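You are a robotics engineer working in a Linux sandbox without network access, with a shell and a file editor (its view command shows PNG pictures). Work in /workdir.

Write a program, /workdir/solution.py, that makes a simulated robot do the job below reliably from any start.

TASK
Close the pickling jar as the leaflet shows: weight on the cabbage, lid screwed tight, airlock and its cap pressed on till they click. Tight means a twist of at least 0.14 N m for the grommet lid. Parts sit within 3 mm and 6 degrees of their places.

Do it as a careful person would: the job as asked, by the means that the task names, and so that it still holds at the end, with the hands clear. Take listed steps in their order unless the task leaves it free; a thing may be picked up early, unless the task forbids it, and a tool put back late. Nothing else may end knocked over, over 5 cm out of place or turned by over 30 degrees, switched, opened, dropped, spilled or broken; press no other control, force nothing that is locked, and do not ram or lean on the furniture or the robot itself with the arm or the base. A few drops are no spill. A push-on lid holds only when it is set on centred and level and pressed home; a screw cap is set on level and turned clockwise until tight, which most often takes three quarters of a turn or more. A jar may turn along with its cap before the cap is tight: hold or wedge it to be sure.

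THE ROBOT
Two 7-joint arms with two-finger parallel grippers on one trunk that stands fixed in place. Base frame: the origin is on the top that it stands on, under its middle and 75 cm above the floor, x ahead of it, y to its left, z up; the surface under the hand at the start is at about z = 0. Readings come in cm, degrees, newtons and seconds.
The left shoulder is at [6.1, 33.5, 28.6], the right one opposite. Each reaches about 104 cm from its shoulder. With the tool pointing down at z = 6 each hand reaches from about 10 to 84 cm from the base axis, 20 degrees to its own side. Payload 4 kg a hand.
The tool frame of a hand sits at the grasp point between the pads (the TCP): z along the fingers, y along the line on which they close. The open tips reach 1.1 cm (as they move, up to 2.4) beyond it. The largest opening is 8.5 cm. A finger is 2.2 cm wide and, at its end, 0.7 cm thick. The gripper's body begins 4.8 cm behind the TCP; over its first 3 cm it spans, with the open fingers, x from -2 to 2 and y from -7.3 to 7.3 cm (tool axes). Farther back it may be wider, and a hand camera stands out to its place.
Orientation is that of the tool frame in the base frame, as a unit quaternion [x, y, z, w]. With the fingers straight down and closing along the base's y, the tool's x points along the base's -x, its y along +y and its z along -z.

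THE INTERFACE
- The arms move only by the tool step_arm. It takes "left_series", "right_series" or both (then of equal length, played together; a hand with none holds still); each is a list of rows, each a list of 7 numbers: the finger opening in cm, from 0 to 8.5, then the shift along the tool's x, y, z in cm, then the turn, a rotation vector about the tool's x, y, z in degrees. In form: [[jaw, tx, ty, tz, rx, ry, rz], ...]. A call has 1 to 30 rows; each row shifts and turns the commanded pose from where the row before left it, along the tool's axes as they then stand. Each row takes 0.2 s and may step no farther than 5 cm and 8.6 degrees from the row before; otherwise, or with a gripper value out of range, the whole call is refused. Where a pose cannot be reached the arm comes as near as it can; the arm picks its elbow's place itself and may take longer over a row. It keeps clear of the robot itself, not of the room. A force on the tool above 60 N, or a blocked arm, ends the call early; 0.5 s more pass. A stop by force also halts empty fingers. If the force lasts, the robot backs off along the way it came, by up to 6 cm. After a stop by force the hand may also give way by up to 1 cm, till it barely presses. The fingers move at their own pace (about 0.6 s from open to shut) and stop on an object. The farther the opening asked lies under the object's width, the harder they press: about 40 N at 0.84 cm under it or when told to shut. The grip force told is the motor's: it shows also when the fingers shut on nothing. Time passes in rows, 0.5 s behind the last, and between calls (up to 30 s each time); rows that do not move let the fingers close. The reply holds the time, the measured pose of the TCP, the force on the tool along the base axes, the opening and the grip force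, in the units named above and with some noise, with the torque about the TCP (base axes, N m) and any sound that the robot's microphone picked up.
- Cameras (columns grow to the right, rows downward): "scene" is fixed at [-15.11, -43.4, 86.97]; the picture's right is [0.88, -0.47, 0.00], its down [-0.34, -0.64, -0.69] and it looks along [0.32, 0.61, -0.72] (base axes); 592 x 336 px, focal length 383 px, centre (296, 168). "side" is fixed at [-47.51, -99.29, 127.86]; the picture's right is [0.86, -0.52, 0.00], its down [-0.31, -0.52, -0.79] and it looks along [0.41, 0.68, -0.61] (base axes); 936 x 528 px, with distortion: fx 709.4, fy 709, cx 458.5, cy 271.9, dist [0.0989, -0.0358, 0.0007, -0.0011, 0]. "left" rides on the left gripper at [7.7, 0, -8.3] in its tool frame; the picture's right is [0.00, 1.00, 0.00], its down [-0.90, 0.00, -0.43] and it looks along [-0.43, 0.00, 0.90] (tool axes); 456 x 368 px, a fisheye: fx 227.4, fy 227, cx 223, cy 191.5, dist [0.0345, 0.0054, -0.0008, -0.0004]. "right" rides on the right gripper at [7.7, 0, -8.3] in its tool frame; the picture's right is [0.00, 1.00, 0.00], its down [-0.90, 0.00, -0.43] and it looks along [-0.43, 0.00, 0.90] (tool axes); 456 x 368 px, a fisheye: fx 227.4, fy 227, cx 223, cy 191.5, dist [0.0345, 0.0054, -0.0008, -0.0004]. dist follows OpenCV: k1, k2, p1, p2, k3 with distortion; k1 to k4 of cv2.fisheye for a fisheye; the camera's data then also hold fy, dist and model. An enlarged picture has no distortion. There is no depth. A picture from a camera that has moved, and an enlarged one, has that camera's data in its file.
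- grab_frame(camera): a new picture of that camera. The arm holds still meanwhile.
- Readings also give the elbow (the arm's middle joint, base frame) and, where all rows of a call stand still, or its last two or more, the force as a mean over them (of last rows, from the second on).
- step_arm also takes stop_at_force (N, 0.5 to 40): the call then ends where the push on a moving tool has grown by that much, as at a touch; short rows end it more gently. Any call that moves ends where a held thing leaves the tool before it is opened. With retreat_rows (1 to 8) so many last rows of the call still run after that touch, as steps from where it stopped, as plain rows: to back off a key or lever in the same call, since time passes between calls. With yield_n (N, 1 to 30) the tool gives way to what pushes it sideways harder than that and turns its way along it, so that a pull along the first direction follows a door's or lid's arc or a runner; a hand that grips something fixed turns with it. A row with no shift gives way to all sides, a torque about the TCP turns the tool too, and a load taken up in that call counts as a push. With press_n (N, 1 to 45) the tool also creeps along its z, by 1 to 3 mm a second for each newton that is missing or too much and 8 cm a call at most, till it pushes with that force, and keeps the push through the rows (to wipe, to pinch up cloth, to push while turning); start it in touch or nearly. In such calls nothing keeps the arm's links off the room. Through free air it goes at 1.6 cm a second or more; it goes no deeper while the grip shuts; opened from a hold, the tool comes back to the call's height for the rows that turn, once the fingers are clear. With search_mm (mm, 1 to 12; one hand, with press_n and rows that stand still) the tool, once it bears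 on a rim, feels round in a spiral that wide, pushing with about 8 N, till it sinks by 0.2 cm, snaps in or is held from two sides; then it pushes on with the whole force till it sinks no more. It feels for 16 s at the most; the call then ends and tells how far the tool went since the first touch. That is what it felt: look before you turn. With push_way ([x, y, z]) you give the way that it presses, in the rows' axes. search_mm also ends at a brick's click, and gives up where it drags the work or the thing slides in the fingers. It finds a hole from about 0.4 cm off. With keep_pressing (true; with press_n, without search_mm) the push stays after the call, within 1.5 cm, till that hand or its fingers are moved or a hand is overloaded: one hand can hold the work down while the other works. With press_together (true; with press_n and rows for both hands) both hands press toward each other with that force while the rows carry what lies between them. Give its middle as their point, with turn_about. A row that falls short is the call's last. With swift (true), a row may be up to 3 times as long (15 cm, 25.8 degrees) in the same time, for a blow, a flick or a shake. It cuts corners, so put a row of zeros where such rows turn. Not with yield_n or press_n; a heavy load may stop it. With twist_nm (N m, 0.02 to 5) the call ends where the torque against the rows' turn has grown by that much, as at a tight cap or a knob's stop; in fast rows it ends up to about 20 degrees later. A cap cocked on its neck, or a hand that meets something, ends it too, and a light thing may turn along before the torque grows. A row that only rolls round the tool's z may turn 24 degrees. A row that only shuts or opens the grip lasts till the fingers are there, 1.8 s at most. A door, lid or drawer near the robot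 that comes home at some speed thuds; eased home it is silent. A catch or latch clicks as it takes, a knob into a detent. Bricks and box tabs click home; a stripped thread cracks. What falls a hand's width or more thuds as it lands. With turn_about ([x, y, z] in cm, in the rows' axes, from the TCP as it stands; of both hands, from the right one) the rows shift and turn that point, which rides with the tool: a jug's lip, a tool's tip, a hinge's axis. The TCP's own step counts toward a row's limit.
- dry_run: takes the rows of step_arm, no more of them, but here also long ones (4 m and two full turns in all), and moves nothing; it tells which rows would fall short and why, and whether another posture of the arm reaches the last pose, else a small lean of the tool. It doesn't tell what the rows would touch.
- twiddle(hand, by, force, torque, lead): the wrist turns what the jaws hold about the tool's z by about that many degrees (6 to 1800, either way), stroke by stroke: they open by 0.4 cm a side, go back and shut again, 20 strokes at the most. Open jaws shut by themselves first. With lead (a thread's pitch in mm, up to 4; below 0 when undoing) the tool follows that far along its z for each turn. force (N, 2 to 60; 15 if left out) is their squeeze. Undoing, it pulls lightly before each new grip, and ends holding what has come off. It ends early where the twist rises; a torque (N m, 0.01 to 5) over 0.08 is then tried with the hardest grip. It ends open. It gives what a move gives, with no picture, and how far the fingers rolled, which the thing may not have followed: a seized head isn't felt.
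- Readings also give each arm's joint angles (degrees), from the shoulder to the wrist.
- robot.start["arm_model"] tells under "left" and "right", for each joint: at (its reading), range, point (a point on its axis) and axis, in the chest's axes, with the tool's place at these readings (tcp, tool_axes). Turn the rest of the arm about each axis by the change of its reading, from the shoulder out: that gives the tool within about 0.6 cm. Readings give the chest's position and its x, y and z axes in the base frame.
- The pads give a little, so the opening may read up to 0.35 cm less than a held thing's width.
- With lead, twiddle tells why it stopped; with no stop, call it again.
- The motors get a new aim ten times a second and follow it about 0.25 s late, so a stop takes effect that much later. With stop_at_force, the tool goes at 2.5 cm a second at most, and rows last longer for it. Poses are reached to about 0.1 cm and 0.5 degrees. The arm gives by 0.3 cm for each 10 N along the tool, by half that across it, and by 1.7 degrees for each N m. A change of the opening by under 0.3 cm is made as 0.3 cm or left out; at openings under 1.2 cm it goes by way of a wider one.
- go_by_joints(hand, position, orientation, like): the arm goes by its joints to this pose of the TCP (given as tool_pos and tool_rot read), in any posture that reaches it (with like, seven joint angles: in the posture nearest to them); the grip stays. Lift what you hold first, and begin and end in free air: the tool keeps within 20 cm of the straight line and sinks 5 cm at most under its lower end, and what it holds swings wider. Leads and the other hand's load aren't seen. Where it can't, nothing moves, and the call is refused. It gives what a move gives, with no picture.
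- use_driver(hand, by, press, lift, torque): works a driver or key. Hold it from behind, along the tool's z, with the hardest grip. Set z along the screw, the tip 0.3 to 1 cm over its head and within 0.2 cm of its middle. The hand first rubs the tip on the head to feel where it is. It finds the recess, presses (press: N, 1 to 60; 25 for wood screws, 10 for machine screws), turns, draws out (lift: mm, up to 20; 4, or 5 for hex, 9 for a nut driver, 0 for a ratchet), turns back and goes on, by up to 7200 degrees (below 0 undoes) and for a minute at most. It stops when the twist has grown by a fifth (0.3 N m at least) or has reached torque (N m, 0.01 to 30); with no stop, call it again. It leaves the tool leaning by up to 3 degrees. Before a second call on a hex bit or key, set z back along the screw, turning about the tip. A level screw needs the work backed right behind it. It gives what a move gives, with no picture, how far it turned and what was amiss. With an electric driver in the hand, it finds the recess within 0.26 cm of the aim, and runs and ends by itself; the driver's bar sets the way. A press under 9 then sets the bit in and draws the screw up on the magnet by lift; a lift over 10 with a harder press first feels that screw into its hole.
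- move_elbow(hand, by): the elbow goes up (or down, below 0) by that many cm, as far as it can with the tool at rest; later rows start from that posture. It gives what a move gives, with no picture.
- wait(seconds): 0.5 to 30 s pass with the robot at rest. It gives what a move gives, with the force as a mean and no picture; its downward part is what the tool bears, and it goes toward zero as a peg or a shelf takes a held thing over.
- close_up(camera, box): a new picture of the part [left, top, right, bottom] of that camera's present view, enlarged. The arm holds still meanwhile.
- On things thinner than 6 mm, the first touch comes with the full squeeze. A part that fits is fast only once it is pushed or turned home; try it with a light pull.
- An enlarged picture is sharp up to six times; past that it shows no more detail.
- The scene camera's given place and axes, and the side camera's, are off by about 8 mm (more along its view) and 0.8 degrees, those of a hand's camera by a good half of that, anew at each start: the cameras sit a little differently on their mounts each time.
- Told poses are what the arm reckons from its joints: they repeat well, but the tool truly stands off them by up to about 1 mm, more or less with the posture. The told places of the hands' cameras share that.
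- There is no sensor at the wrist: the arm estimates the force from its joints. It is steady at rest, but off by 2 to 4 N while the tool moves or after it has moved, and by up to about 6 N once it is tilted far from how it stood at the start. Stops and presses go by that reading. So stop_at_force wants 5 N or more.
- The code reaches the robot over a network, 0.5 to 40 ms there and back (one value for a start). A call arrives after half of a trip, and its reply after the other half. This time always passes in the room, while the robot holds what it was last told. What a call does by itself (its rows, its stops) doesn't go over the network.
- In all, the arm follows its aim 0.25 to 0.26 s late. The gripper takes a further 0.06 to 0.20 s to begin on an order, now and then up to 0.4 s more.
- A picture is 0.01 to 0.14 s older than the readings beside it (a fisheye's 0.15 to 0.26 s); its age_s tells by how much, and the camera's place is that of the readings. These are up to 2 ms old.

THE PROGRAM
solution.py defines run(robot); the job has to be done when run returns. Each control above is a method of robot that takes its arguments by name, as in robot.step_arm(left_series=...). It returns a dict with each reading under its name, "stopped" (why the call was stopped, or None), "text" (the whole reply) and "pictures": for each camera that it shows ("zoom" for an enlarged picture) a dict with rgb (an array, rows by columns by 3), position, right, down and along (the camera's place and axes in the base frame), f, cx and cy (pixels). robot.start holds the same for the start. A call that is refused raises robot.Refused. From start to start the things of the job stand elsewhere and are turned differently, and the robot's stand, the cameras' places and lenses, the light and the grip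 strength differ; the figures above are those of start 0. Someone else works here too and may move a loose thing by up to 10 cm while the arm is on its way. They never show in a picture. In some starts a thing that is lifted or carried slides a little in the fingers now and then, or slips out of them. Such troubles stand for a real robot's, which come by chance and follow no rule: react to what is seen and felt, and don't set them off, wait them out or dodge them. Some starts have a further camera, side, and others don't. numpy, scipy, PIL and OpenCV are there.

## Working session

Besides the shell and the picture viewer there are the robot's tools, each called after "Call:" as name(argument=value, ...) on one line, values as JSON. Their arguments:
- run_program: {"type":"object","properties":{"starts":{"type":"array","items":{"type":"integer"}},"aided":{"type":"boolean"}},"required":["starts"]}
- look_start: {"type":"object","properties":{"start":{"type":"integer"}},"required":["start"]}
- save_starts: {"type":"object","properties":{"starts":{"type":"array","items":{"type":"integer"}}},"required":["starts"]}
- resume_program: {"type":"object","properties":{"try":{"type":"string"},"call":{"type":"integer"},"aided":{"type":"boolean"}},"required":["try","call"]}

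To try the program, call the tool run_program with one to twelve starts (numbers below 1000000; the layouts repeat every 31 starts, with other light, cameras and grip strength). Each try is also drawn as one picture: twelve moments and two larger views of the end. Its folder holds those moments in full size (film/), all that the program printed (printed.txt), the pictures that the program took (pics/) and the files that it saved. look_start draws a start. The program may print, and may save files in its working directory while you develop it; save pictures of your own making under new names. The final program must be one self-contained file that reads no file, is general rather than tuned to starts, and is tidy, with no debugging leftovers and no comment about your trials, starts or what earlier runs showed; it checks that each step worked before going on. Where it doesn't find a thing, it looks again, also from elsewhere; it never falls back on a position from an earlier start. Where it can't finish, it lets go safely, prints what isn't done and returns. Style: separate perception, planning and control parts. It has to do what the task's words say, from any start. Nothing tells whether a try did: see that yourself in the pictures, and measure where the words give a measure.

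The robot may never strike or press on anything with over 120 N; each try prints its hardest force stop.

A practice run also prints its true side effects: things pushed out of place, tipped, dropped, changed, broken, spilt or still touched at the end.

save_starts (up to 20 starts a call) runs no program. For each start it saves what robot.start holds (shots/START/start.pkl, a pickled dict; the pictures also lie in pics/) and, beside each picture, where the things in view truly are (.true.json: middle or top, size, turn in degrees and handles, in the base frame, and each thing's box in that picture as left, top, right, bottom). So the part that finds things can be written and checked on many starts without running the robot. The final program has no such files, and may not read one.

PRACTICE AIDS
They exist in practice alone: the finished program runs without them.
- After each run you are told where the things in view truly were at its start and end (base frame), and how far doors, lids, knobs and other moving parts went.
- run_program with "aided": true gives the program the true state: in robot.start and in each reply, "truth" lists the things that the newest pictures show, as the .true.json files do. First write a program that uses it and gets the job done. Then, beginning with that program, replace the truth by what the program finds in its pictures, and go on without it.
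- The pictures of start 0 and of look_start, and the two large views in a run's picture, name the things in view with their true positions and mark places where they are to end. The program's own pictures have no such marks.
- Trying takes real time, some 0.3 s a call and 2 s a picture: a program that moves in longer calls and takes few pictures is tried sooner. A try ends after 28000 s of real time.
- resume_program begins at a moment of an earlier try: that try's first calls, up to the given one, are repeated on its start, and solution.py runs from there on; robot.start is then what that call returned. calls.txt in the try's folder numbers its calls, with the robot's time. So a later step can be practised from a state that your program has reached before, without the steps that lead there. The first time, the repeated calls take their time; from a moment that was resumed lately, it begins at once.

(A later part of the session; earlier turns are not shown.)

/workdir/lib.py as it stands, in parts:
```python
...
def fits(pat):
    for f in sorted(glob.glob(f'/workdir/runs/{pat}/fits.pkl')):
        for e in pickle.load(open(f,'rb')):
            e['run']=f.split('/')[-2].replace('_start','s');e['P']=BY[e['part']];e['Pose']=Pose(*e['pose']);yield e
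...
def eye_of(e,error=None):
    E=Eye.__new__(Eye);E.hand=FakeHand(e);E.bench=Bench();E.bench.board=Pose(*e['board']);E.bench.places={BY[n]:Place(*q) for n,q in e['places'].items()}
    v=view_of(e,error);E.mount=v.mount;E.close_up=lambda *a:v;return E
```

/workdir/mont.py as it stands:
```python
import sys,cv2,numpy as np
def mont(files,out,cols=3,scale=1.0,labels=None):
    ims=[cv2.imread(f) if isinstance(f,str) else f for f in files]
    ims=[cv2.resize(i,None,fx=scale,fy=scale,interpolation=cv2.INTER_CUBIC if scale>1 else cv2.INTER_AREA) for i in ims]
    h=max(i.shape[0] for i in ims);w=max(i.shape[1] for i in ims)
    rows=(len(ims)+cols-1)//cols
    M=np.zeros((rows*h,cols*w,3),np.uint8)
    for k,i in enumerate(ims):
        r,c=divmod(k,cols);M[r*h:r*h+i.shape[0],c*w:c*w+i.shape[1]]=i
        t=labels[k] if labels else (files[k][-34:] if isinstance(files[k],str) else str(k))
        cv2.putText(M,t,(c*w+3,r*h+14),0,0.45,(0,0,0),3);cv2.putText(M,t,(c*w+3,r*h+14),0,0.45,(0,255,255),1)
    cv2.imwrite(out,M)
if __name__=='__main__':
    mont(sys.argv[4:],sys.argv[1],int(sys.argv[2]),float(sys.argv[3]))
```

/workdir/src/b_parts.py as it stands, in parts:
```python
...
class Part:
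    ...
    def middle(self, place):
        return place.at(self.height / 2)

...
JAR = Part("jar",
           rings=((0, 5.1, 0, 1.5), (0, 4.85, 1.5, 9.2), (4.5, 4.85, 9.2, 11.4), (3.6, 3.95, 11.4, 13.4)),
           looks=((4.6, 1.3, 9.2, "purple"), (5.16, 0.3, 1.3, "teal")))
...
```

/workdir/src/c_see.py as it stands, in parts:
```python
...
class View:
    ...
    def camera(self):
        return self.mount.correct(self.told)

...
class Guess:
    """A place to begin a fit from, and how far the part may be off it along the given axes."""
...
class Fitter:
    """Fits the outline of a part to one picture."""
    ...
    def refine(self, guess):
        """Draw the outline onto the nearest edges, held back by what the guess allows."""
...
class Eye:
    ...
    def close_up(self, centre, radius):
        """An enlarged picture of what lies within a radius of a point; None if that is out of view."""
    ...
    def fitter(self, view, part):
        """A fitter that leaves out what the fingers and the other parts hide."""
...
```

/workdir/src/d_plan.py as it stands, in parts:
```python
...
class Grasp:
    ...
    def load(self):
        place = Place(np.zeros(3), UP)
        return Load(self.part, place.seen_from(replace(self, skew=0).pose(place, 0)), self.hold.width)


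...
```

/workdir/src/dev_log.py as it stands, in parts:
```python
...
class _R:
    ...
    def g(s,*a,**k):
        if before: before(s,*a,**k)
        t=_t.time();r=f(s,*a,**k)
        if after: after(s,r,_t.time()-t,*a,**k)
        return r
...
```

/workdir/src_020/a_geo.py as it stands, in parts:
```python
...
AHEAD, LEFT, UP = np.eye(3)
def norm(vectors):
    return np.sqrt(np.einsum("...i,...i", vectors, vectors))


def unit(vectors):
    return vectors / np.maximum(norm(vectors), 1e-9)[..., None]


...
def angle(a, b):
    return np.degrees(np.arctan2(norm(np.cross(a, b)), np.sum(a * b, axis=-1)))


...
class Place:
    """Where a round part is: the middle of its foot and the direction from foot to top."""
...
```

```bash
cd /workdir && grep -h "fit held" runs/023_*/log.txt | cut -c1-150; python3 mont.py /tmp/m.jpg 5 0.6 runs/023_start47/fit*held*cup.jpg runs/023_start44/fit*held*{cup,bell}.jpg runs/023_start8/fit*held*{cup,bell}.jpg runs/023_start9/fit*held*cup.jpg; python3 - <<'E'
import pickle
s=pickle.load(open('/workdir/shots/0/start.pkl','rb'))
print(s['arm_model']['right']['range'])
E
```

```text
 104.5   98 #66    fit held weight q1.00 s0.90 [ 29.04 -18.01   6.99] t0.1 err [ 0.05 -0.01 -0.11] true tilt 1 r [31, 15, -2, 133, 0, 31, 107]
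 113.0  110 #74    fit held weight q1.00 s0.83 [21.95  1.91 16.46] t0.5 err [ 0.04  0.03 -0.04] true tilt 1 offjar [-0.1 -0.1] r [54, 18, -14, 106, 4,
 151.1  146 #101    fit held lid q0.99 s0.82 [27.77 15.51  6.81] t1.1 err [-0.02 -0.06 -0.09] true tilt 0 r [64, 41, -3, 84, 2, 55, 12]
 159.6  157 #109    fit held lid q1.00 s0.82 [21.87  1.95 16.42] t1.1 err [ 0.07  0.02 -0.08] true tilt 1 offjar [-0.2 -0.1] r [60, 16, -6, 107, 1, 56
 286.0  336 #175    fit held airlock cup q1.00 s0.91 [10.97 23.99  8.69] t89.4 err [ 0.01  0.   -0.06] true tilt 90 r [78, 35, -2, 99, -4, 39, 31]
 106.4  102 #71    fit held weight q1.00 s0.89 [ 31.15 -19.74   7.08] t0.7 err [-0.06 -0.02 -0.02] true tilt 0 r [26, 16, -2, 132, 2, 32, 100]
 114.5  114 #79    fit held weight q0.91 s0.80 [22.12 -2.92 16.33] t0.7 err [-0.   -0.01 -0.07] true tilt 0 offjar [0.1 0.1] r [44, 13, -21, 113, 6, 5
 153.0  149 #106    fit held lid q1.00 s0.79 [28.7  14.39  7.09] t0.6 err [ 0.   -0.09 -0.11] true tilt 0 r [63, 40, -2, 85, 2, 54, 4]
 161.3  160 #114    fit held lid q1.00 s0.82 [22.1  -3.09 16.48] t0.7 err [ 0.   -0.12 -0.12] true tilt 1 offjar [0.1 0. ] r [51, 12, -12, 114, 3, 54,
 288.1  321 #180    fit held airlock cup q0.80 s0.65 [15.64 22.52  8.95] t90.5 err [0.04 0.02 0.01] true tilt 91 r [54, 50, -2, 79, -37, 64, -57]
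 301.0  339 #189    fit held airlock cup q0.90 s0.79 [22.1  -2.84 18.87] t3.9 err [ 0.05 -0.   -0.04] true tilt 4 offjar [ 0.1 -0.1] r [-2, 30, -30, 1
 480.4  515 #275    fit held float bell q0.00 s0.00 [ 18.51 -14.41   8.12] t90.9 err [-0.11  0.09  0.08] true tilt 89 l [76, 43, -2, 82, 2, 55, 13]
 614.9  654 #319    fit held float bell q0.00 s0.00 [27.85  8.53  8.18] t90.3 err [-0.02 -0.03  0.06] true tilt 89 r [61, 41, -2, 88, 2, 52, 0]
 626.7  672 #328    fit held float bell q0.00 s0.00 [22.29 -2.87 25.04] t0.1 err [-0.02 -0.07  0.24] true tilt 0 offjar [0.1 0. ] r [134, -82, 96, 131
 663.9  715 #355    fit held vent cap q0.93 s0.87 [12.43  5.22  6.86] t0.8 err [-0.07  0.01 -0.15] true tilt 1 r [79, 28, -1, 115, 0, 36, -80]
 671.8  729 #363    fit held vent cap q0.98 s0.88 [22.14 -2.81 25.1 ] t0.2 err [-0.06  0.1  -0.2 ] true tilt 0 offjar [ 0.  -0.1] r [70, 7, 9, 105, -1
 144.8  134 #81    fit held weight q1.00 s0.87 [ 31.83 -18.11   7.05] t0.4 err [-0.07  0.   -0.05] true tilt 0 r [34, 18, 6, 130, -3, 33, 104]
 152.1  143 #89    fit held weight q0.97 s0.81 [22.    1.89 16.43] t1.1 err [-0.14 -0.01 -0.07] true tilt 1 offjar [ 0.1 -0.1] r [59, 17, -7, 107, 2, 
 196.2  183 #116    fit held lid q1.00 s0.81 [34.73 12.6   6.97] t0.3 err [-0.07 -0.01 -0.13] true tilt 0 r [57, 42, -1, 83, 1, 55, 142]
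 202.8  193 #124    fit held lid q1.00 s0.79 [22.04  2.1  16.41] t0.1 err [-0.06 -0.   -0.09] true tilt 0 offjar [0.1 0.1] r [66, 17, 1, 106, 0, 57, 1
 217.3  213 #137    fit held lid q1.00 s0.79 [21.99  2.21 16.38] t0.1 err [-0.01  0.01 -0.12] true tilt 0 offjar [0.  0.2] r [66, 17, 0, 106, 0, 57, 1
 388.0  428 #227    fit held airlock cup q0.97 s0.86 [ 17.62 -16.2    8.91] t89.9 err [0.01 0.09 0.01] true tilt 90 r [22, 34, -1, 118, -16, 60, -15]
 398.2  442 #235    fit held airlock cup q0.92 s0.80 [22.    2.26 18.77] t0.2 err [-0.11  0.05 -0.03] true tilt 0 offjar [ 0.  -0.1] r [-6, 37, -48, 1
 451.9  503 #267    fit held float bell q0.98 s0.87 [11.86 10.05  6.56] t88.1 err [-0.02 -0.02 -0.25] true tilt 89 r [85, 33, -2, 106, -1, 41, -94]
 119.3  106 #67    fit held weight q1.00 s0.88 [ 32.03 -25.34   6.99] t0.9 err [ 0.02 -0.01 -0.11] true tilt 0 r [15, 15, -2, 134, 1, 32, 112]
 126.7  117 #75    fit held weight q0.98 s0.85 [ 22.21 -11.6   16.41] t0.3 err [ 0.   -0.   -0.09] true tilt 1 offjar [0.1 0.1] r [32, 3, -21, 124, 1,
 193.7  177 #123    fit held lid q1.00 s0.81 [33.73  2.95  6.94] t0.4 err [ 0.04 -0.06 -0.16] true tilt 0 r [51, 33, -1, 101, 1, 46, 77]
 201.9  189 #131    fit held lid q1.00 s0.82 [ 22.12 -11.74  16.36] t0.2 err [ 0.02 -0.04 -0.14] true tilt 0 offjar [0. 0.] r [48, 2, -5, 125, 1, 53, 
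 323.4  344 #197    fit held airlock cup q0.98 s0.90 [31.79 26.44  7.63] t90.5 err [ 0.05 -0.05 -0.11] true tilt 90 r [80, 49, 2, 74, 17, 52, -80]
 347.7  376 #209    fit held airlock cup q0.72 s0.49 [ 21.96 -11.09  18.97] t40.0 err [ 1.06 -1.95 -0.96] true tilt 1 offjar [ 0.1 -0.1] r [-9, 34, 1,
 350.7  381 #212    fit held airlock cup q0.77 s0.57 [ 23.06 -12.55  20.09] t8.1 err [ 1.48 -2.66  1.95] true tilt 40 offjar [-1.   2.1] r [15, 2, -5,
 353.1  385 #215    fit held airlock cup q0.72 s0.50 [ 22.33 -11.61  18.91] t10.3 err [ 1.3  -2.35  1.44] true tilt 31 offjar [-1.6  2.9] r [11, 7, -2
 384.6  435 #229    fit held airlock cup q0.82 s0.53 [ 21.28 -10.97  18.29] t2.3 err [ 1.42 -1.28  0.39] true tilt 27 offjar [-2.1  1.8] r [10, 21, -4
 386.7  439 #232    fit held airlock cup q0.87 s0.60 [ 22.01 -11.57  18.84] t0.3 err [ 1.32 -1.24  0.44] true tilt 29 offjar [-1.4  1.3] r [10, 20, -4
 420.0  499 #247    fit held airlock cup q0.88 s0.60 [ 21.99 -11.51  18.8 ] t0.3 err [ 1.17 -1.09  0.4 ] true tilt 30 offjar [-1.4  1.3] r [10, 20, -4
 452.9  553 #262    fit held airlock cup q0.85 s0.60 [ 22.22 -11.66  18.86] t0.3 err [ 1.14 -1.08  0.36] true tilt 32 offjar [-1.1  1.1] r [9, 20, -4,
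 485.7  610 #277    fit held airlock cup q0.90 s0.59 [ 22.25 -11.73  18.89] t0.4 err [ 1.17 -1.11  0.39] true tilt 33 offjar [-1.2  1.1] r [9, 20, -4,
 518.4  662 #292    fit held airlock cup q0.81 s0.59 [ 23.12 -12.53  19.25] t33.2 err [ 0.13 -0.22  0.03] true tilt 33 offjar [-1.2  1.1] r [8, 20, -4
 521.4  668 #295    fit held airlock cup q0.78 s0.52 [ 25.91 -14.95  20.29] t22.6 err [ 2.49 -2.17  0.95] true tilt 0 offjar [-0.2  0.2] r [-3, 46, -6
 524.0  673 #298    fit held airlock cup q0.00 s0.00 [ 22.57 -11.98  18.74] t1.0 err [ 2.61 -2.23 -0.26] true tilt 22 offjar [-2.5  2. ] r [-4, 64, -1
 130.3  124 #88    fit held weight q1.00 s0.89 [ 27.85 -23.99   7.08] t0.4 err [-0.07  0.01 -0.12] true tilt 0 r [14, 14, -6, 135, -2, 35, 152]
 138.9  135 #96    fit held weight q0.98 s0.82 [22.06 -2.9  16.38] t1.1 err [-0.08  0.01 -0.02] true tilt 1 offjar [0.1 0.1] r [42, 15, -19, 110, 0, 5
 178.9  172 #124    fit held lid q0.99 s0.81 [33.36 17.45  6.94] t0.5 err [-0.02 -0.05 -0.16] true tilt 0 r [61, 46, -1, 74, 1, 60, -2]
 187.3  185 #132    fit held lid q1.00 s0.83 [22.04 -2.98 16.42] t0.5 err [-0.06  0.   -0.08] true tilt 1 offjar [0.1 0. ] r [50, 12, -13, 114, 3, 54,
 311.8  351 #198    fit held airlock cup q0.97 s0.84 [24.89 23.7   9.02] t91.1 err [-0.06 -0.03 -0.06] true tilt 91 r [81, 42, 1, 86, 10, 48, -64]
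 335.1  382 #209    fit held airlock cup q0.61 s0.45 [22.55 -3.61 20.26] t0.1 err [ 0.25 -0.4   1.56] true tilt 5 offjar [ 0.2 -0.4] r [4, 41, 0, 131,
 382.3  440 #242    fit held float bell q1.00 s0.93 [18.29 10.87  7.04] t1.1 err [ 0.    0.02 -0.06] true tilt 1 r [72, 31, -3, 99, 2, 50, 4]
 391.9  452 #250    fit held float bell q1.00 s0.91 [21.98 -2.92 24.94] t0.1 err [-0.02  0.08 -0.06] true tilt 1 offjar [-0.1 -0.1] r [60, 4, -2, 101,
 538.1  574 #337    fit held vent cap q1.00 s0.92 [  6.05 -16.85   5.86] t0.8 err [-0.04 -0.04 -0.14] true tilt 0 r [81, 22, 0, 138, -6, 40, -6]
 547.6  591 #345    fit held vent cap q0.95 s0.75 [22.05 -2.88 25.27] t0.2 err [-0.05  0.03 -0.03] true tilt 1 offjar [0. 0.] r [64, 7, 22, 108, -23, 
 142.5  122 #71    fit held weight q1.00 s0.91 [ 31.79 -56.04   7.1 ] t0.3 err [-0.02  0.05 -0.1 ] true tilt 0 r [-46, 26, 3, 114, -10, 48, -34]
 151.6  134 #79    fit held weight q0.93 s0.77 [ 22.02 -37.93  16.37] t0.3 err [ 0.02  0.06 -0.13] true tilt 0 offjar [0. 0.] r [-29, -3, -11, 131, -1
 188.7  170 #106    fit held lid q1.00 s0.83 [ 22.86 -15.95   6.92] t0.4 err [-0.04  0.03 -0.08] true tilt 1 r [43, 15, -2, 135, 2, 35, 4]
 197.3  182 #114    fit held lid q1.00 s0.80 [ 22.   -37.91  16.4 ] t0.2 err [-0.   -0.01 -0.1 ] true tilt 0 offjar [0.  0.1] r [20, -10, 32, 135, 6, 
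 330.3  352 #180    fit held airlock cup q0.85 s0.67 [ 9.27 -7.35  7.75] t90.4 err [ 0.04 -0.03  0.02] true tilt 90 r [60, 26, -1, 124, -8, 44, -62]
 343.0  371 #189    fit held airlock cup q0.99 s0.92 [ 22.03 -38.06  18.82] t1.1 err [-0.01  0.    0.01] true tilt 0 offjar [0. 0.] r [60, 38, 13, 127
 482.4  507 #268    fit held float bell q0.98 s0.83 [ 15.62 -26.84   6.31] t2.1 err [0.13 0.05 0.01] true tilt 2 l [65, 41, -6, 88, -31, 41, -97]
 491.4  517 #276    fit held float bell q1.00 s0.88 [ 22.21 -38.02  24.86] t0.3 err [ 0.1   0.09 -0.04] true tilt 2 offjar [ 0.  -0.1] l [75, 44, 10, 
 540.3  559 #304    fit held vent cap q1.00 s0.97 [ 11.5  -47.9    6.79] t26.1 err [ 0.06  0.01 -0.11] true tilt 25 r [-73, 21, 5, 137, -5, 43, -132]
 551.2  574 #312    fit held vent cap q1.00 s0.98 [ 22.22 -37.89  25.04] t0.1 err [ 0.02 -0.09 -0.16] true tilt 1 offjar [0.1 0.2] r [-1, 3, -26, 120,
[[-175.0, 175.0], [-126.0, 126.0], [-175.0, 175.0], [2.0, 145.0], [-175.0, 175.0], [-117.0, 117.0], [-175.0, 175.0]]
```

View /tmp/m.jpg

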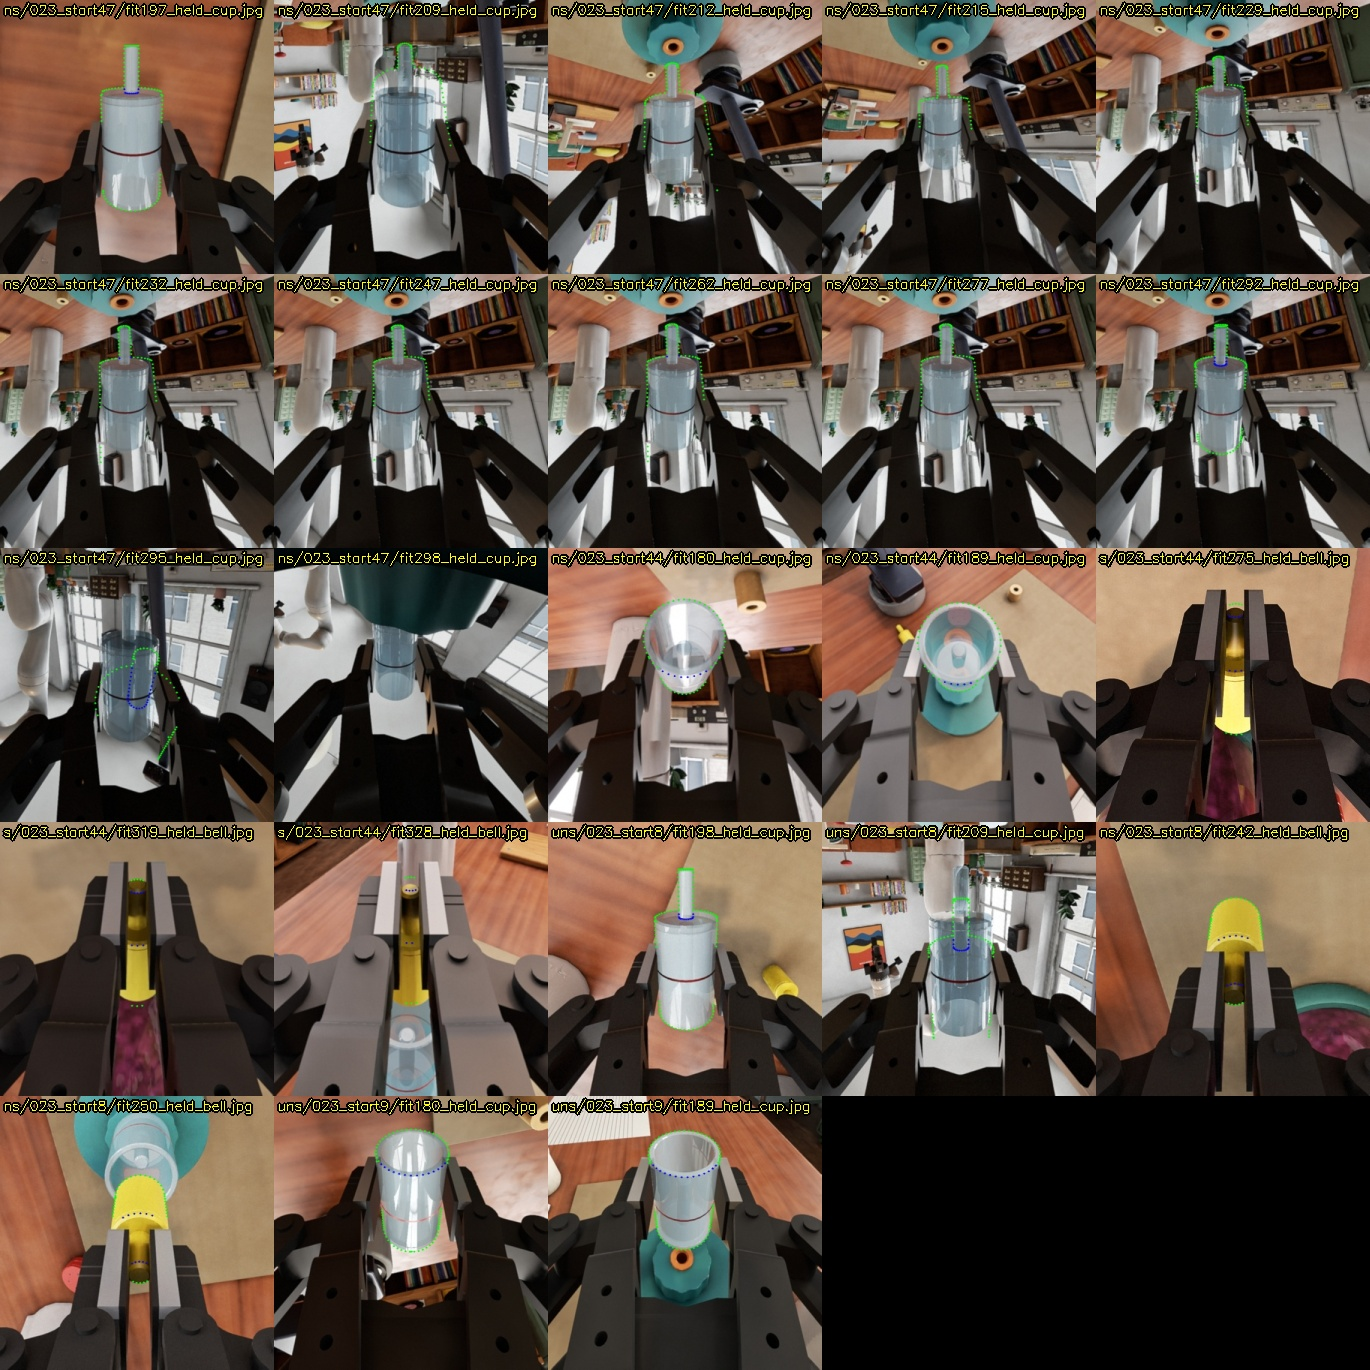

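```bash
cd /workdir && for r in 3 8 9 44 45 47; do echo == $r; grep -E "fit (see|held) (weight|jar)" runs/023_start$r/log.txt | tail -n +5 | cut -c13-140; python3 - <<E
import pickle,numpy as np
K=pickle.load(open('runs/023_start$r/fits.pkl','rb'));last=None
for e in K:
    a=e['all']
    if 'pickle weight' in a and a['pickle weight'][0][2]>10:
        s=(tuple(a['pickle weight'][0]),tuple(a['pickling jar'][0]))
        if s!=last: print('   ',e['n'],e['tag'],e['part'],s)
        last=s
E
done; ls runs/023_start47 | head -30 | tr '\n' ' '
```

```text
== 3
#59    fit see weight q1.00 s0.85 [ 29.02 -17.91   1.09] t0.0 err [ 0.02 -0.01 -0.01] true tilt 0 r [28, 14, -1, 130, 1, 36, 110
#66    fit held weight q1.00 s0.90 [ 29.04 -18.01   6.99] t0.1 err [ 0.05 -0.01 -0.11] true tilt 1 r [31, 15, -2, 133, 0, 31, 10
#70    fit see jar q0.75 s0.57 [22.02  1.83  1.12] t0.0 err [ 0.02 -0.17  0.02] true tilt 0 r [40, 13, -12, 116, 3, 50, 106]
#74    fit held weight q1.00 s0.83 [21.95  1.91 16.46] t0.5 err [ 0.04  0.03 -0.04] true tilt 1 offjar [-0.1 -0.1] r [54, 18, -1
#80    fit see weight q1.00 s0.86 [21.95  1.85 10.31] t0.0 err [ 0.05 -0.05  0.01] true tilt 0 offjar [-0.1 -0.1] r [52, 17, -16
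#86    fit see jar q0.94 s0.72 [22.02  1.94  1.12] t0.1 err [ 0.01 -0.05  0.02] true tilt 0 r [65, 12, -1, 104, 0, 64, -21]
#87    fit see weight q1.00 s0.83 [21.95  1.84 10.32] t0.1 err [ 0.05 -0.06  0.02] true tilt 0 offjar [-0.1 -0.1] r [65, 12, -1,
#105    fit see jar q0.85 s0.63 [21.92  1.89  1.12] t0.1 err [-0.08 -0.09  0.02] true tilt 0 r [57, 6, -10, 126, 1, 48, 34]
    70 see jar ((27.6, -7.0, 16.1), (22.0, 2.0, 7.8))
    74 held weight ((21.9, 1.9, 18.3), (22.0, 2.0, 7.8))
    80 see weight ((21.9, 1.9, 12.1), (22.0, 2.0, 7.8))
    121 see lid ((21.8, 1.8, 12.1), (21.9, 2.0, 7.8))
    154 see lid ((22.0, 2.0, 12.1), (22.0, 2.2, 7.8))
== 8
#64    fit see weight q1.00 s0.86 [ 27.84 -23.92   1.1 ] t0.0 err [-0.06 -0.02 -0.  ] true tilt 0 r [21, 13, 1, 134, -3, 37, 162
#75    fit see weight q1.00 s0.90 [ 27.74 -23.88   1.1 ] t0.0 err [-0.06  0.03  0.  ] true tilt 0 r [52, 10, -2, 75, 0, 95, 126]
#81    fit see weight q1.00 s0.87 [ 27.77 -23.94   1.1 ] t0.0 err [-0.03 -0.04 -0.  ] true tilt 0 r [19, 13, 0, 135, -4, 37, 155
#88    fit held weight q1.00 s0.89 [ 27.85 -23.99   7.08] t0.4 err [-0.07  0.01 -0.12] true tilt 0 r [14, 14, -6, 135, -2, 35, 1
#92    fit see jar q0.95 s0.72 [22.01 -2.92  1.12] t0.2 err [-0.01  0.06  0.02] true tilt 0 r [41, 29, -17, 95, 4, 60, 122]
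#96    fit held weight q0.98 s0.82 [22.06 -2.9  16.38] t1.1 err [-0.08  0.01 -0.02] true tilt 1 offjar [0.1 0.1] r [42, 15, -19,
#103    fit see weight q1.00 s0.84 [22.11 -2.92 10.32] t0.0 err [ 0.   -0.02  0.02] true tilt 0 offjar [0.1 0.1] r [40, 15, -20,
#109    fit see jar q0.93 s0.71 [21.95 -3.01  1.12] t0.1 err [-0.06 -0.    0.02] true tilt 0 r [52, 7, -12, 110, 2, 64, -19]
#110    fit see weight q0.99 s0.80 [22.1  -2.89 10.33] t0.1 err [-0.    0.01  0.03] true tilt 0 offjar [0.1 0.1] r [52, 7, -12, 
#128    fit see jar q0.90 s0.69 [22.06 -3.06  1.13] t0.1 err [ 0.05 -0.07  0.03] true tilt 0 r [35, 13, -11, 117, 3, 50, 53]
    92 see jar ((30.9, 3.5, 15.3), (22.0, -3.0, 7.8))
    96 held weight ((22.1, -2.9, 18.2), (22.0, -3.0, 7.8))
    103 see weight ((22.1, -2.9, 12.1), (22.0, -3.0, 7.8))
    144 see lid ((22.2, -3.0, 12.1), (22.1, -3.0, 7.8))
    177 see lid ((22.2, -2.8, 12.1), (22.1, -2.8, 7.8))
    221 see airlock cup ((22.2, -2.8, 12.1), (22.1, -2.9, 7.8))
== 9
#64    fit see weight q1.00 s0.86 [ 31.8  -56.09   1.1 ] t0.1 err [ 0.  0. -0.] true tilt 0 r [-44, 20, 0, 117, -9, 50, -39]
#71    fit held weight q1.00 s0.91 [ 31.79 -56.04   7.1 ] t0.3 err [-0.02  0.05 -0.1 ] true tilt 0 r [-46, 26, 3, 114, -10, 48, 
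#75    fit see jar q0.84 s0.59 [ 21.98 -37.96   1.11] t0.0 err [-0.02  0.04  0.01] true tilt 0 r [-23, -8, -24, 126, -7, 71, -18
#79    fit held weight q0.93 s0.77 [ 22.02 -37.93  16.37] t0.3 err [ 0.02  0.06 -0.13] true tilt 0 offjar [0. 0.] r [-29, -3, -1
#85    fit see weight q1.00 s0.85 [ 21.9  -37.97  10.32] t0.1 err [0.   0.03 0.02] true tilt 0 offjar [-0.1  0. ] r [-28, -4, -1
#91    fit see jar q0.92 s0.70 [ 21.98 -38.04   1.12] t0.0 err [-0.02 -0.03  0.02] true tilt 0 r [-15, -19, 0, 132, 0, 67, -30]
#92    fit see weight q1.00 s0.84 [ 21.91 -37.99  10.32] t0.1 err [0.01 0.   0.02] true tilt 0 offjar [-0.1  0. ] r [-15, -19, 0
#110    fit see jar q0.84 s0.53 [ 22.   -37.93   1.1 ] t0.1 err [-0.    0.05  0.  ] true tilt 0 r [32, -8, 0, 132, -4, 59, -49]
    75 see jar ((22.6, -29.1, 22.0), (22.0, -38.0, 7.8))
    79 held weight ((22.0, -38.0, 18.3), (22.0, -38.0, 7.8))
    85 see weight ((21.9, -38.0, 12.1), (22.0, -38.0, 7.8))
    159 see lid ((22.1, -37.9, 12.1), (22.1, -38.0, 7.8))
    216 see airlock cup ((22.1, -38.0, 12.1), (22.1, -38.0, 7.8))
    322 see vent cap ((22.1, -37.9, 12.1), (22.2, -38.0, 7.8))
== 44
#64    fit see weight q1.00 s0.86 [ 31.19 -19.74   1.1 ] t0.1 err [-0.01 -0.04  0.  ] true tilt 0 r [21, 14, -2, 129, 1, 37, 106
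#71    fit held weight q1.00 s0.89 [ 31.15 -19.74   7.08] t0.7 err [-0.06 -0.02 -0.02] true tilt 0 r [26, 16, -2, 132, 2, 32, 10
#75    fit see jar q0.94 s0.72 [22.07 -2.9   1.12] t0.2 err [0.07 0.07 0.02] true tilt 0 r [44, 26, -17, 98, 8, 58, 116]
#79    fit held weight q0.91 s0.80 [22.12 -2.92 16.33] t0.7 err [-0.   -0.01 -0.07] true tilt 0 offjar [0.1 0.1] r [44, 13, -21,
#85    fit see weight q1.00 s0.86 [22.09 -2.93 10.33] t0.0 err [-0.02 -0.03  0.03] true tilt 0 offjar [0.1 0.1] r [45, 13, -20, 
#91    fit see jar q0.95 s0.72 [22.01 -3.03  1.12] t0.1 err [ 0.   -0.02  0.02] true tilt 0 r [61, 6, -2, 110, 0, 63, -18]
#92    fit see weight q0.97 s0.80 [22.08 -2.9  10.33] t0.1 err [-0.02  0.    0.03] true tilt 0 offjar [0.1 0.1] r [61, 6, -2, 11
#110    fit see jar q0.91 s0.64 [22.12 -3.05  1.13] t0.1 err [ 0.11 -0.07  0.03] true tilt 0 r [38, 12, -6, 117, 1, 50, 55]
    75 see jar ((30.2, 3.5, 16.3), (22.0, -3.0, 7.8))
    79 held weight ((22.1, -2.9, 18.2), (22.0, -3.0, 7.8))
    85 see weight ((22.1, -2.9, 12.1), (22.0, -3.0, 7.8))
    126 see lid ((22.3, -2.8, 12.1), (22.1, -3.0, 7.8))
    159 see lid ((22.4, -2.7, 12.1), (22.2, -2.9, 7.8))
    200 see airlock cup ((22.4, -2.7, 12.1), (22.2, -2.8, 7.8))
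== 45
#74    fit see weight q1.00 s0.83 [ 31.94 -18.14   1.1 ] t0.1 err [-0.06  0.06 -0.  ] true tilt 0 r [32, 15, 7, 127, -3, 37, 108
#81    fit held weight q1.00 s0.87 [ 31.83 -18.11   7.05] t0.4 err [-0.07  0.   -0.05] true tilt 0 r [34, 18, 6, 130, -3, 33, 10
#85    fit see jar q0.90 s0.61 [21.95  1.93  1.13] t0.1 err [-0.03 -0.06  0.03] true tilt 0 r [48, 13, -2, 117, 0, 50, 110]
#89    fit held weight q0.97 s0.81 [22.    1.89 16.43] t1.1 err [-0.14 -0.01 -0.07] true tilt 1 offjar [ 0.1 -0.1] r [59, 17, -7
#95    fit see weight q1.00 s0.85 [22.02  1.95 10.33] t0.0 err [-0.09  0.05  0.03] true tilt 0 offjar [ 0.1 -0.1] r [59, 17, -7,
#101    fit see jar q0.92 s0.68 [21.98  2.04  1.12] t0.1 err [-0.04  0.04  0.02] true tilt 0 r [65, 12, -1, 104, 0, 64, -21]
#102    fit see weight q1.00 s0.86 [22.06  1.94 10.32] t0.0 err [-0.03  0.04  0.02] true tilt 0 offjar [ 0.1 -0.1] r [65, 12, -1
#120    fit see jar q0.89 s0.67 [21.98  2.16  1.11] t0.2 err [-0.02  0.14  0.01] true tilt 0 r [62, 30, 4, 90, -2, 61, 122]
#133    fit see jar q0.90 s0.67 [21.97  2.17  1.11] t0.3 err [-0.03  0.14  0.01] true tilt 0 r [61, 30, 1, 90, 0, 60, 120]
    85 see jar ((27.4, -6.9, 16.3), (22.0, 2.0, 7.8))
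    89 held weight ((22.1, 1.9, 18.3), (22.0, 2.0, 7.8))
    95 see weight ((22.1, 1.9, 12.1), (22.0, 2.0, 7.8))
    149 see lid ((22.2, 2.0, 12.1), (22.0, 2.0, 7.8))
    182 see lid ((22.2, 2.3, 12.1), (22.1, 2.3, 7.8))
== 47
#60    fit see weight q1.00 s0.83 [ 32.07 -25.31   1.1 ] t0.1 err [-0.04 -0.   -0.  ] true tilt 0 r [12, 13, 0, 131, 0, 36, 119]
#67    fit held weight q1.00 s0.88 [ 32.03 -25.34   6.99] t0.9 err [ 0.02 -0.01 -0.11] true tilt 0 r [15, 15, -2, 134, 1, 32, 11
#71    fit see jar q0.91 s0.71 [ 22.16 -11.63   1.12] t0.1 err [0.06 0.06 0.02] true tilt 0 r [34, 18, -18, 110, 6, 53, 125]
#75    fit held weight q0.98 s0.85 [ 22.21 -11.6   16.41] t0.3 err [ 0.   -0.   -0.09] true tilt 1 offjar [0.1 0.1] r [32, 3, -2
#81    fit see weight q1.00 s0.85 [ 22.26 -11.56  10.31] t0.0 err [-0.04 -0.06  0.01] true tilt 0 offjar [0.2 0.2] r [31, 4, -22
#87    fit see jar q0.88 s0.72 [ 22.09 -11.71   1.11] t0.2 err [-0.03 -0.01  0.01] true tilt 0 r [52, -3, -1, 121, 0, 63, -8]
#88    fit see weight q0.99 s0.80 [ 22.26 -11.6   10.32] t0.1 err [-0.04 -0.1   0.02] true tilt 0 offjar [0.2 0.2] r [52, -3, -1
#127    fit see jar q0.95 s0.74 [ 22.14 -11.73   1.12] t0.2 err [ 0.03 -0.04  0.02] true tilt 0 r [36, 6, 6, 125, -1, 49, 70]
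    71 see jar ((30.3, -5.1, 16.1), (22.1, -11.7, 7.8))
    75 held weight ((22.2, -11.6, 18.3), (22.1, -11.7, 7.8))
    81 see weight ((22.3, -11.5, 12.1), (22.1, -11.7, 7.8))
    143 see lid ((22.3, -11.6, 12.1), (22.1, -11.7, 7.8))
    176 see lid ((22.3, -11.4, 12.1), (22.2, -11.5, 7.8))
    225 see lid ((22.3, -11.5, 12.1), (22.1, -11.6, 7.8))
    243 see lid ((22.3, -11.6, 12.1), (22.2, -11.7, 7.8))
    258 see lid ((22.4, -11.6, 12.1), (22.2, -11.7, 7.8))
    273 see lid ((22.4, -11.6, 12.1), (22.3, -11.7, 7.8))
    288 see lid ((22.6, -11.7, 12.1), (22.4, -11.8, 7.8))
    298 held airlock cup ((22.5, -11.6, 12.1), (22.4, -11.7, 7.8))
    316 see lid ((22.2, -11.3, 12.1), (22.2, -11.6, 7.8))
calls.txt film film.png fit010_see_jar.jpg fit011_see_lid.jpg fit012_see_weight.jpg fit013_see_cup.jpg fit014_see_bell.jpg fit015_see_cap.jpg fit020_see_lid.jpg fit026_see_lid.jpg fit032_see_lid.jpg fit038_see_lid.jpg fit044_see_lid.jpg fit049_see_jar.jpg fit050_see_lid.jpg fit051_see_weight.jpg fit052_see_cup.jpg fit053_see_bell.jpg fit054_see_cap.jpg fit060_see_weight.jpg fit067_held_weight.jpg fit071_see_jar.jpg fit075_held_weight.jpg fit081_see_weight.jpg fit087_see_jar.jpg fit088_see_weight.jpg fit095_see_lid.jpg fit108_see_lid.jpg fit110_see_lid.jpg 
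```

```bash
cd /workdir && python3 mont.py /tmp/m.jpg 4 0.8 $(for r in 3 8 44 45; do ls runs/023_start$r/fit*see_jar.jpg | tail -3; done) 
```

```text
(no output)
```

View /tmp/m.jpg

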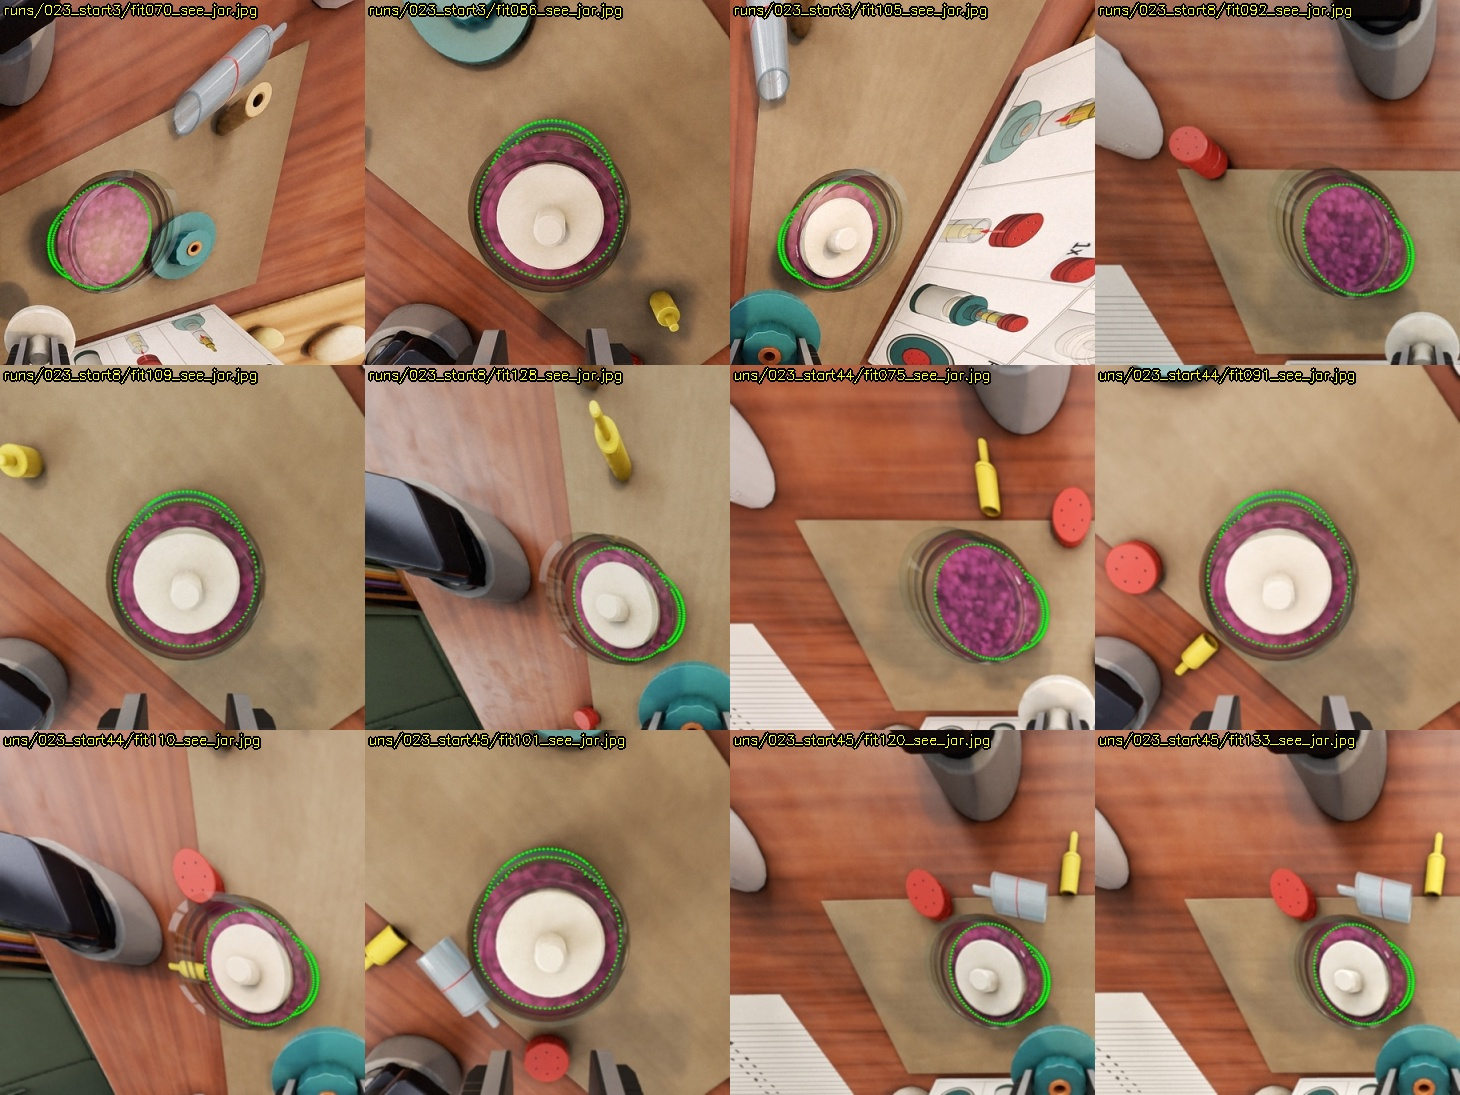

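```bash
cd /workdir && python3 mont.py /tmp/m.jpg 4 0.7 runs/023_start45/fit089* runs/023_start45/fit124* runs/023_start44/fit079* runs/023_start44/fit114* runs/023_start44/fit363* runs/023_start9/fit312* runs/023_start9/fit276* runs/023_start45/fit235*
cat > t11.py <<'E'
from lib import *
import lib
E_=[e for e in fits('02[0-3]*') if e['P'] is JAR and e['known'] and e['truth'] and e['fit'][2]>.6]
print(len(E_))
def ev(looks,show=False):
    P=replace(JAR,looks=looks);g=lib.__dict__;old=g['JAR'];out=[]
    for e in E_:
        E=eye_of(e);v=E.close_up();cov=E.fitter(v,old).covered
        t=np.array(e['truth']['centre']);pl=Place(t*[1,1,0]+1.1*UP,UP)
        g['JAR']=P
        f=Fitter(v,P,cov).refine(Guess(Place(*e['fit'][:2]),np.eye(3),(3,3,.04),(.5,.5,1)))
        g['JAR']=old
        d=(P.middle(f.place)-t)[:2];to=(v.camera.origin-t);sl=angle(to,UP);u=unit(to[:2])
        out.append((sl,norm(to),d@u,np.cross(u,d),f.quality,f.score))
        if show: print(e['run'],e['n'],np.array(out[-1]))
    o=np.array(out);m=o[:,0]>20
    print(looks,'steep',o[~m,2].mean().round(3),o[~m,2].std().round(3),'obl',o[m,2].mean().round(3),o[m,2].std().round(3),'lat',o[:,3].std().round(3),o[:,4:].mean(0))
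if __name__=='__main__':
    ev(JAR.looks,True)
    for r,t in((4.5,9.2),(4.55,9.2),(4.6,9.0),(4.55,9.0),(4.5,9.0),(4.6,9.4)): ev(((r,1.3,t,'purple'),JAR.looks[1]))
    for r,b,t in((5.1,.3,1.3),(5.22,.3,1.3),(5.16,.05,1.3),(5.16,.3,1.5),(5.2,.1,1.5)): ev((JAR.looks[0],(r,b,t,'teal')))
    ev(JAR.looks[:1])
E
python3 t11.py 2>&1 | grep -v Warn
```

```text
48
Traceback (most recent call last):
  File "/workdir/t11.py", line 19, in <module>
    ev(JAR.looks,True)
    ~~^^^^^^^^^^^^^^^^
  File "/workdir/t11.py", line 9, in ev
    t=np.array(e['truth']['centre']);pl=Place(t*[1,1,0]+1.1*UP,UP)
               ~~~~~~~~~~^^^^^^^^^^
TypeError: string indices must be integers, not 'str'
```

View /tmp/m.jpg

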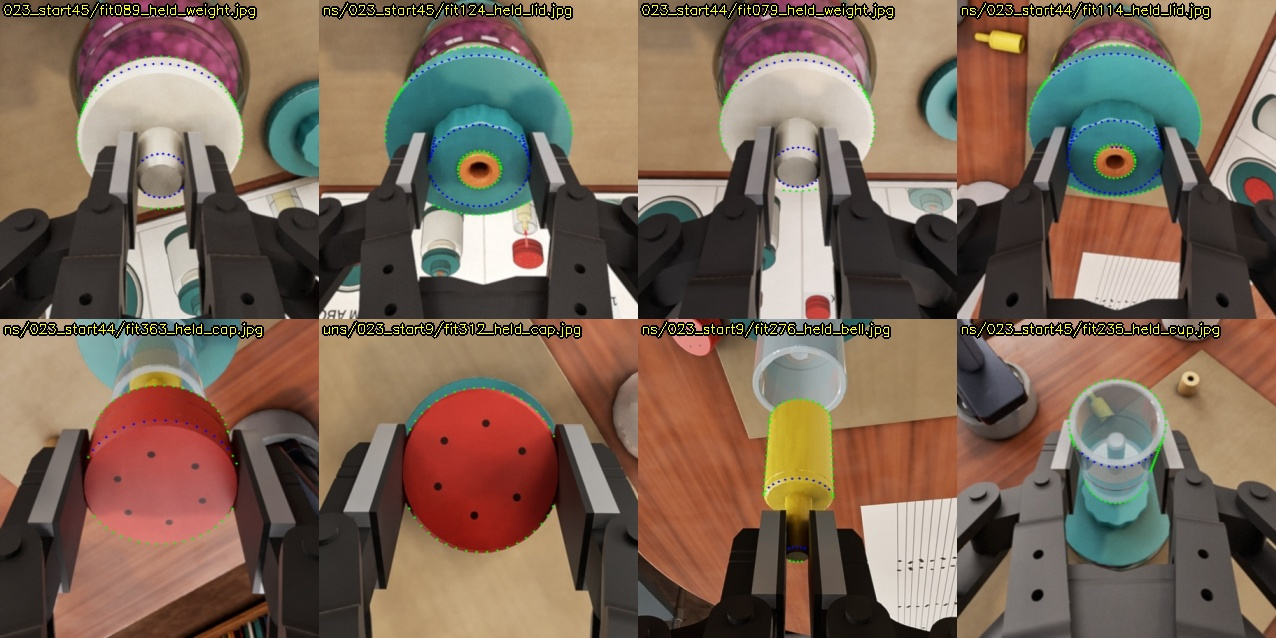

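```bash
cd /workdir && sed -i "s/and e\['truth'\] and/and isinstance(e['truth'],dict) and/" t11.py && python3 t11.py 2>&1 | grep -v Warn
```

```text
  out.append((sl,norm(to),d@u,np.cross(u,d),f.quality,f.score))
25
023s3 47 [ 2.75 42.62  0.02  0.03  0.83  0.51]
023s3 70 [17.68 20.15  0.16  0.07  0.75  0.58]
023s3 86 [13.46 26.62 -0.02 -0.05  0.96  0.74]
023s3 105 [17.13 20.18  0.1   0.06  0.85  0.66]
023s44 51 [ 2.07 41.75  0.08 -0.04  0.99  0.58]
023s44 75 [19.11 19.68  0.08 -0.06  0.94  0.74]
023s44 91 [13.75 25.78 -0.01 -0.02  0.94  0.73]
023s44 110 [19.4  19.56  0.11 -0.07  0.92  0.66]
023s45 63 [ 2.38 43.62  0.15 -0.06  0.97  0.57]
023s45 85 [18.78 21.48  0.06 -0.01  0.9   0.63]
023s45 101 [12.82 27.55  0.    0.05  0.91  0.69]
023s45 120 [17.61 21.29  0.13  0.03  0.9   0.67]
023s45 133 [17.53 21.24  0.13  0.03  0.9   0.68]
023s47 49 [ 2.21 42.4   0.06  0.01  0.99  0.65]
023s47 71 [17.36 19.92  0.06 -0.06  0.9   0.71]
023s47 87 [14.82 26.43 -0.03  0.02  0.87  0.72]
023s47 127 [17.2  19.94  0.02 -0.04  0.95  0.75]
023s8 51 [ 1.99 42.28  0.05  0.03  0.99  0.53]
023s8 92 [20.15 20.09  0.05  0.03  0.94  0.74]
023s8 109 [13.31 26.24 -0.04  0.04  0.93  0.72]
023s8 128 [18.92 20.07  0.05 -0.07  0.9   0.71]
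023s9 51 [ 1.57 42.24  0.09  0.04  1.    0.62]
023s9 75 [24.45 25.85  0.01  0.05  0.85  0.59]
023s9 91 [12.31 26.12  0.01 -0.04  0.92  0.71]
023s9 110 [35.13 25.99  0.04  0.02  0.84  0.53]
((4.6, 1.3, 9.2, 'purple'), (5.16, 0.3, 1.3, 'teal')) steep 0.058 0.058 obl 0.033 0.02 lat 0.045 [0.91 0.66]
((4.5, 1.3, 9.2, 'purple'), (5.16, 0.3, 1.3, 'teal')) steep 0.073 0.114 obl 0.067 0.067 lat 0.064 [0.75 0.42]
((4.55, 1.3, 9.2, 'purple'), (5.16, 0.3, 1.3, 'teal')) steep 0.054 0.068 obl 0.048 0.042 lat 0.046 [0.85 0.5 ]
((4.6, 1.3, 9.0, 'purple'), (5.16, 0.3, 1.3, 'teal')) steep 0.037 0.069 obl 0.004 0.035 lat 0.047 [0.89 0.51]
((4.55, 1.3, 9.0, 'purple'), (5.16, 0.3, 1.3, 'teal')) steep 0.048 0.077 obl 0.039 0.047 lat 0.051 [0.76 0.4 ]
((4.5, 1.3, 9.0, 'purple'), (5.16, 0.3, 1.3, 'teal')) steep 0.065 0.113 obl 0.073 0.068 lat 0.08 [0.62 0.38]
((4.6, 1.3, 9.4, 'purple'), (5.16, 0.3, 1.3, 'teal')) steep 0.085 0.058 obl 0.087 0.01 lat 0.046 [0.92 0.7 ]
((4.6, 1.3, 9.2, 'purple'), (5.1, 0.3, 1.3, 'teal')) steep 0.08 0.059 obl 0.066 0.019 lat 0.045 [0.92 0.64]
((4.6, 1.3, 9.2, 'purple'), (5.22, 0.3, 1.3, 'teal')) steep 0.038 0.06 obl -0.0 0.02 lat 0.045 [0.9  0.66]
((4.6, 1.3, 9.2, 'purple'), (5.16, 0.05, 1.3, 'teal')) steep 0.057 0.058 obl 0.021 0.025 lat 0.045 [0.91 0.65]
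((4.6, 1.3, 9.2, 'purple'), (5.16, 0.3, 1.5, 'teal')) steep 0.061 0.056 obl 0.009 0.03 lat 0.045 [0.94 0.71]
((4.6, 1.3, 9.2, 'purple'), (5.2, 0.1, 1.5, 'teal')) steep 0.048 0.057 obl -0.033 0.054 lat 0.046 [0.93 0.71]
((4.6, 1.3, 9.2, 'purple'),) steep 0.034 0.062 obl 0.068 0.028 lat 0.045 [0.92 0.64]
```

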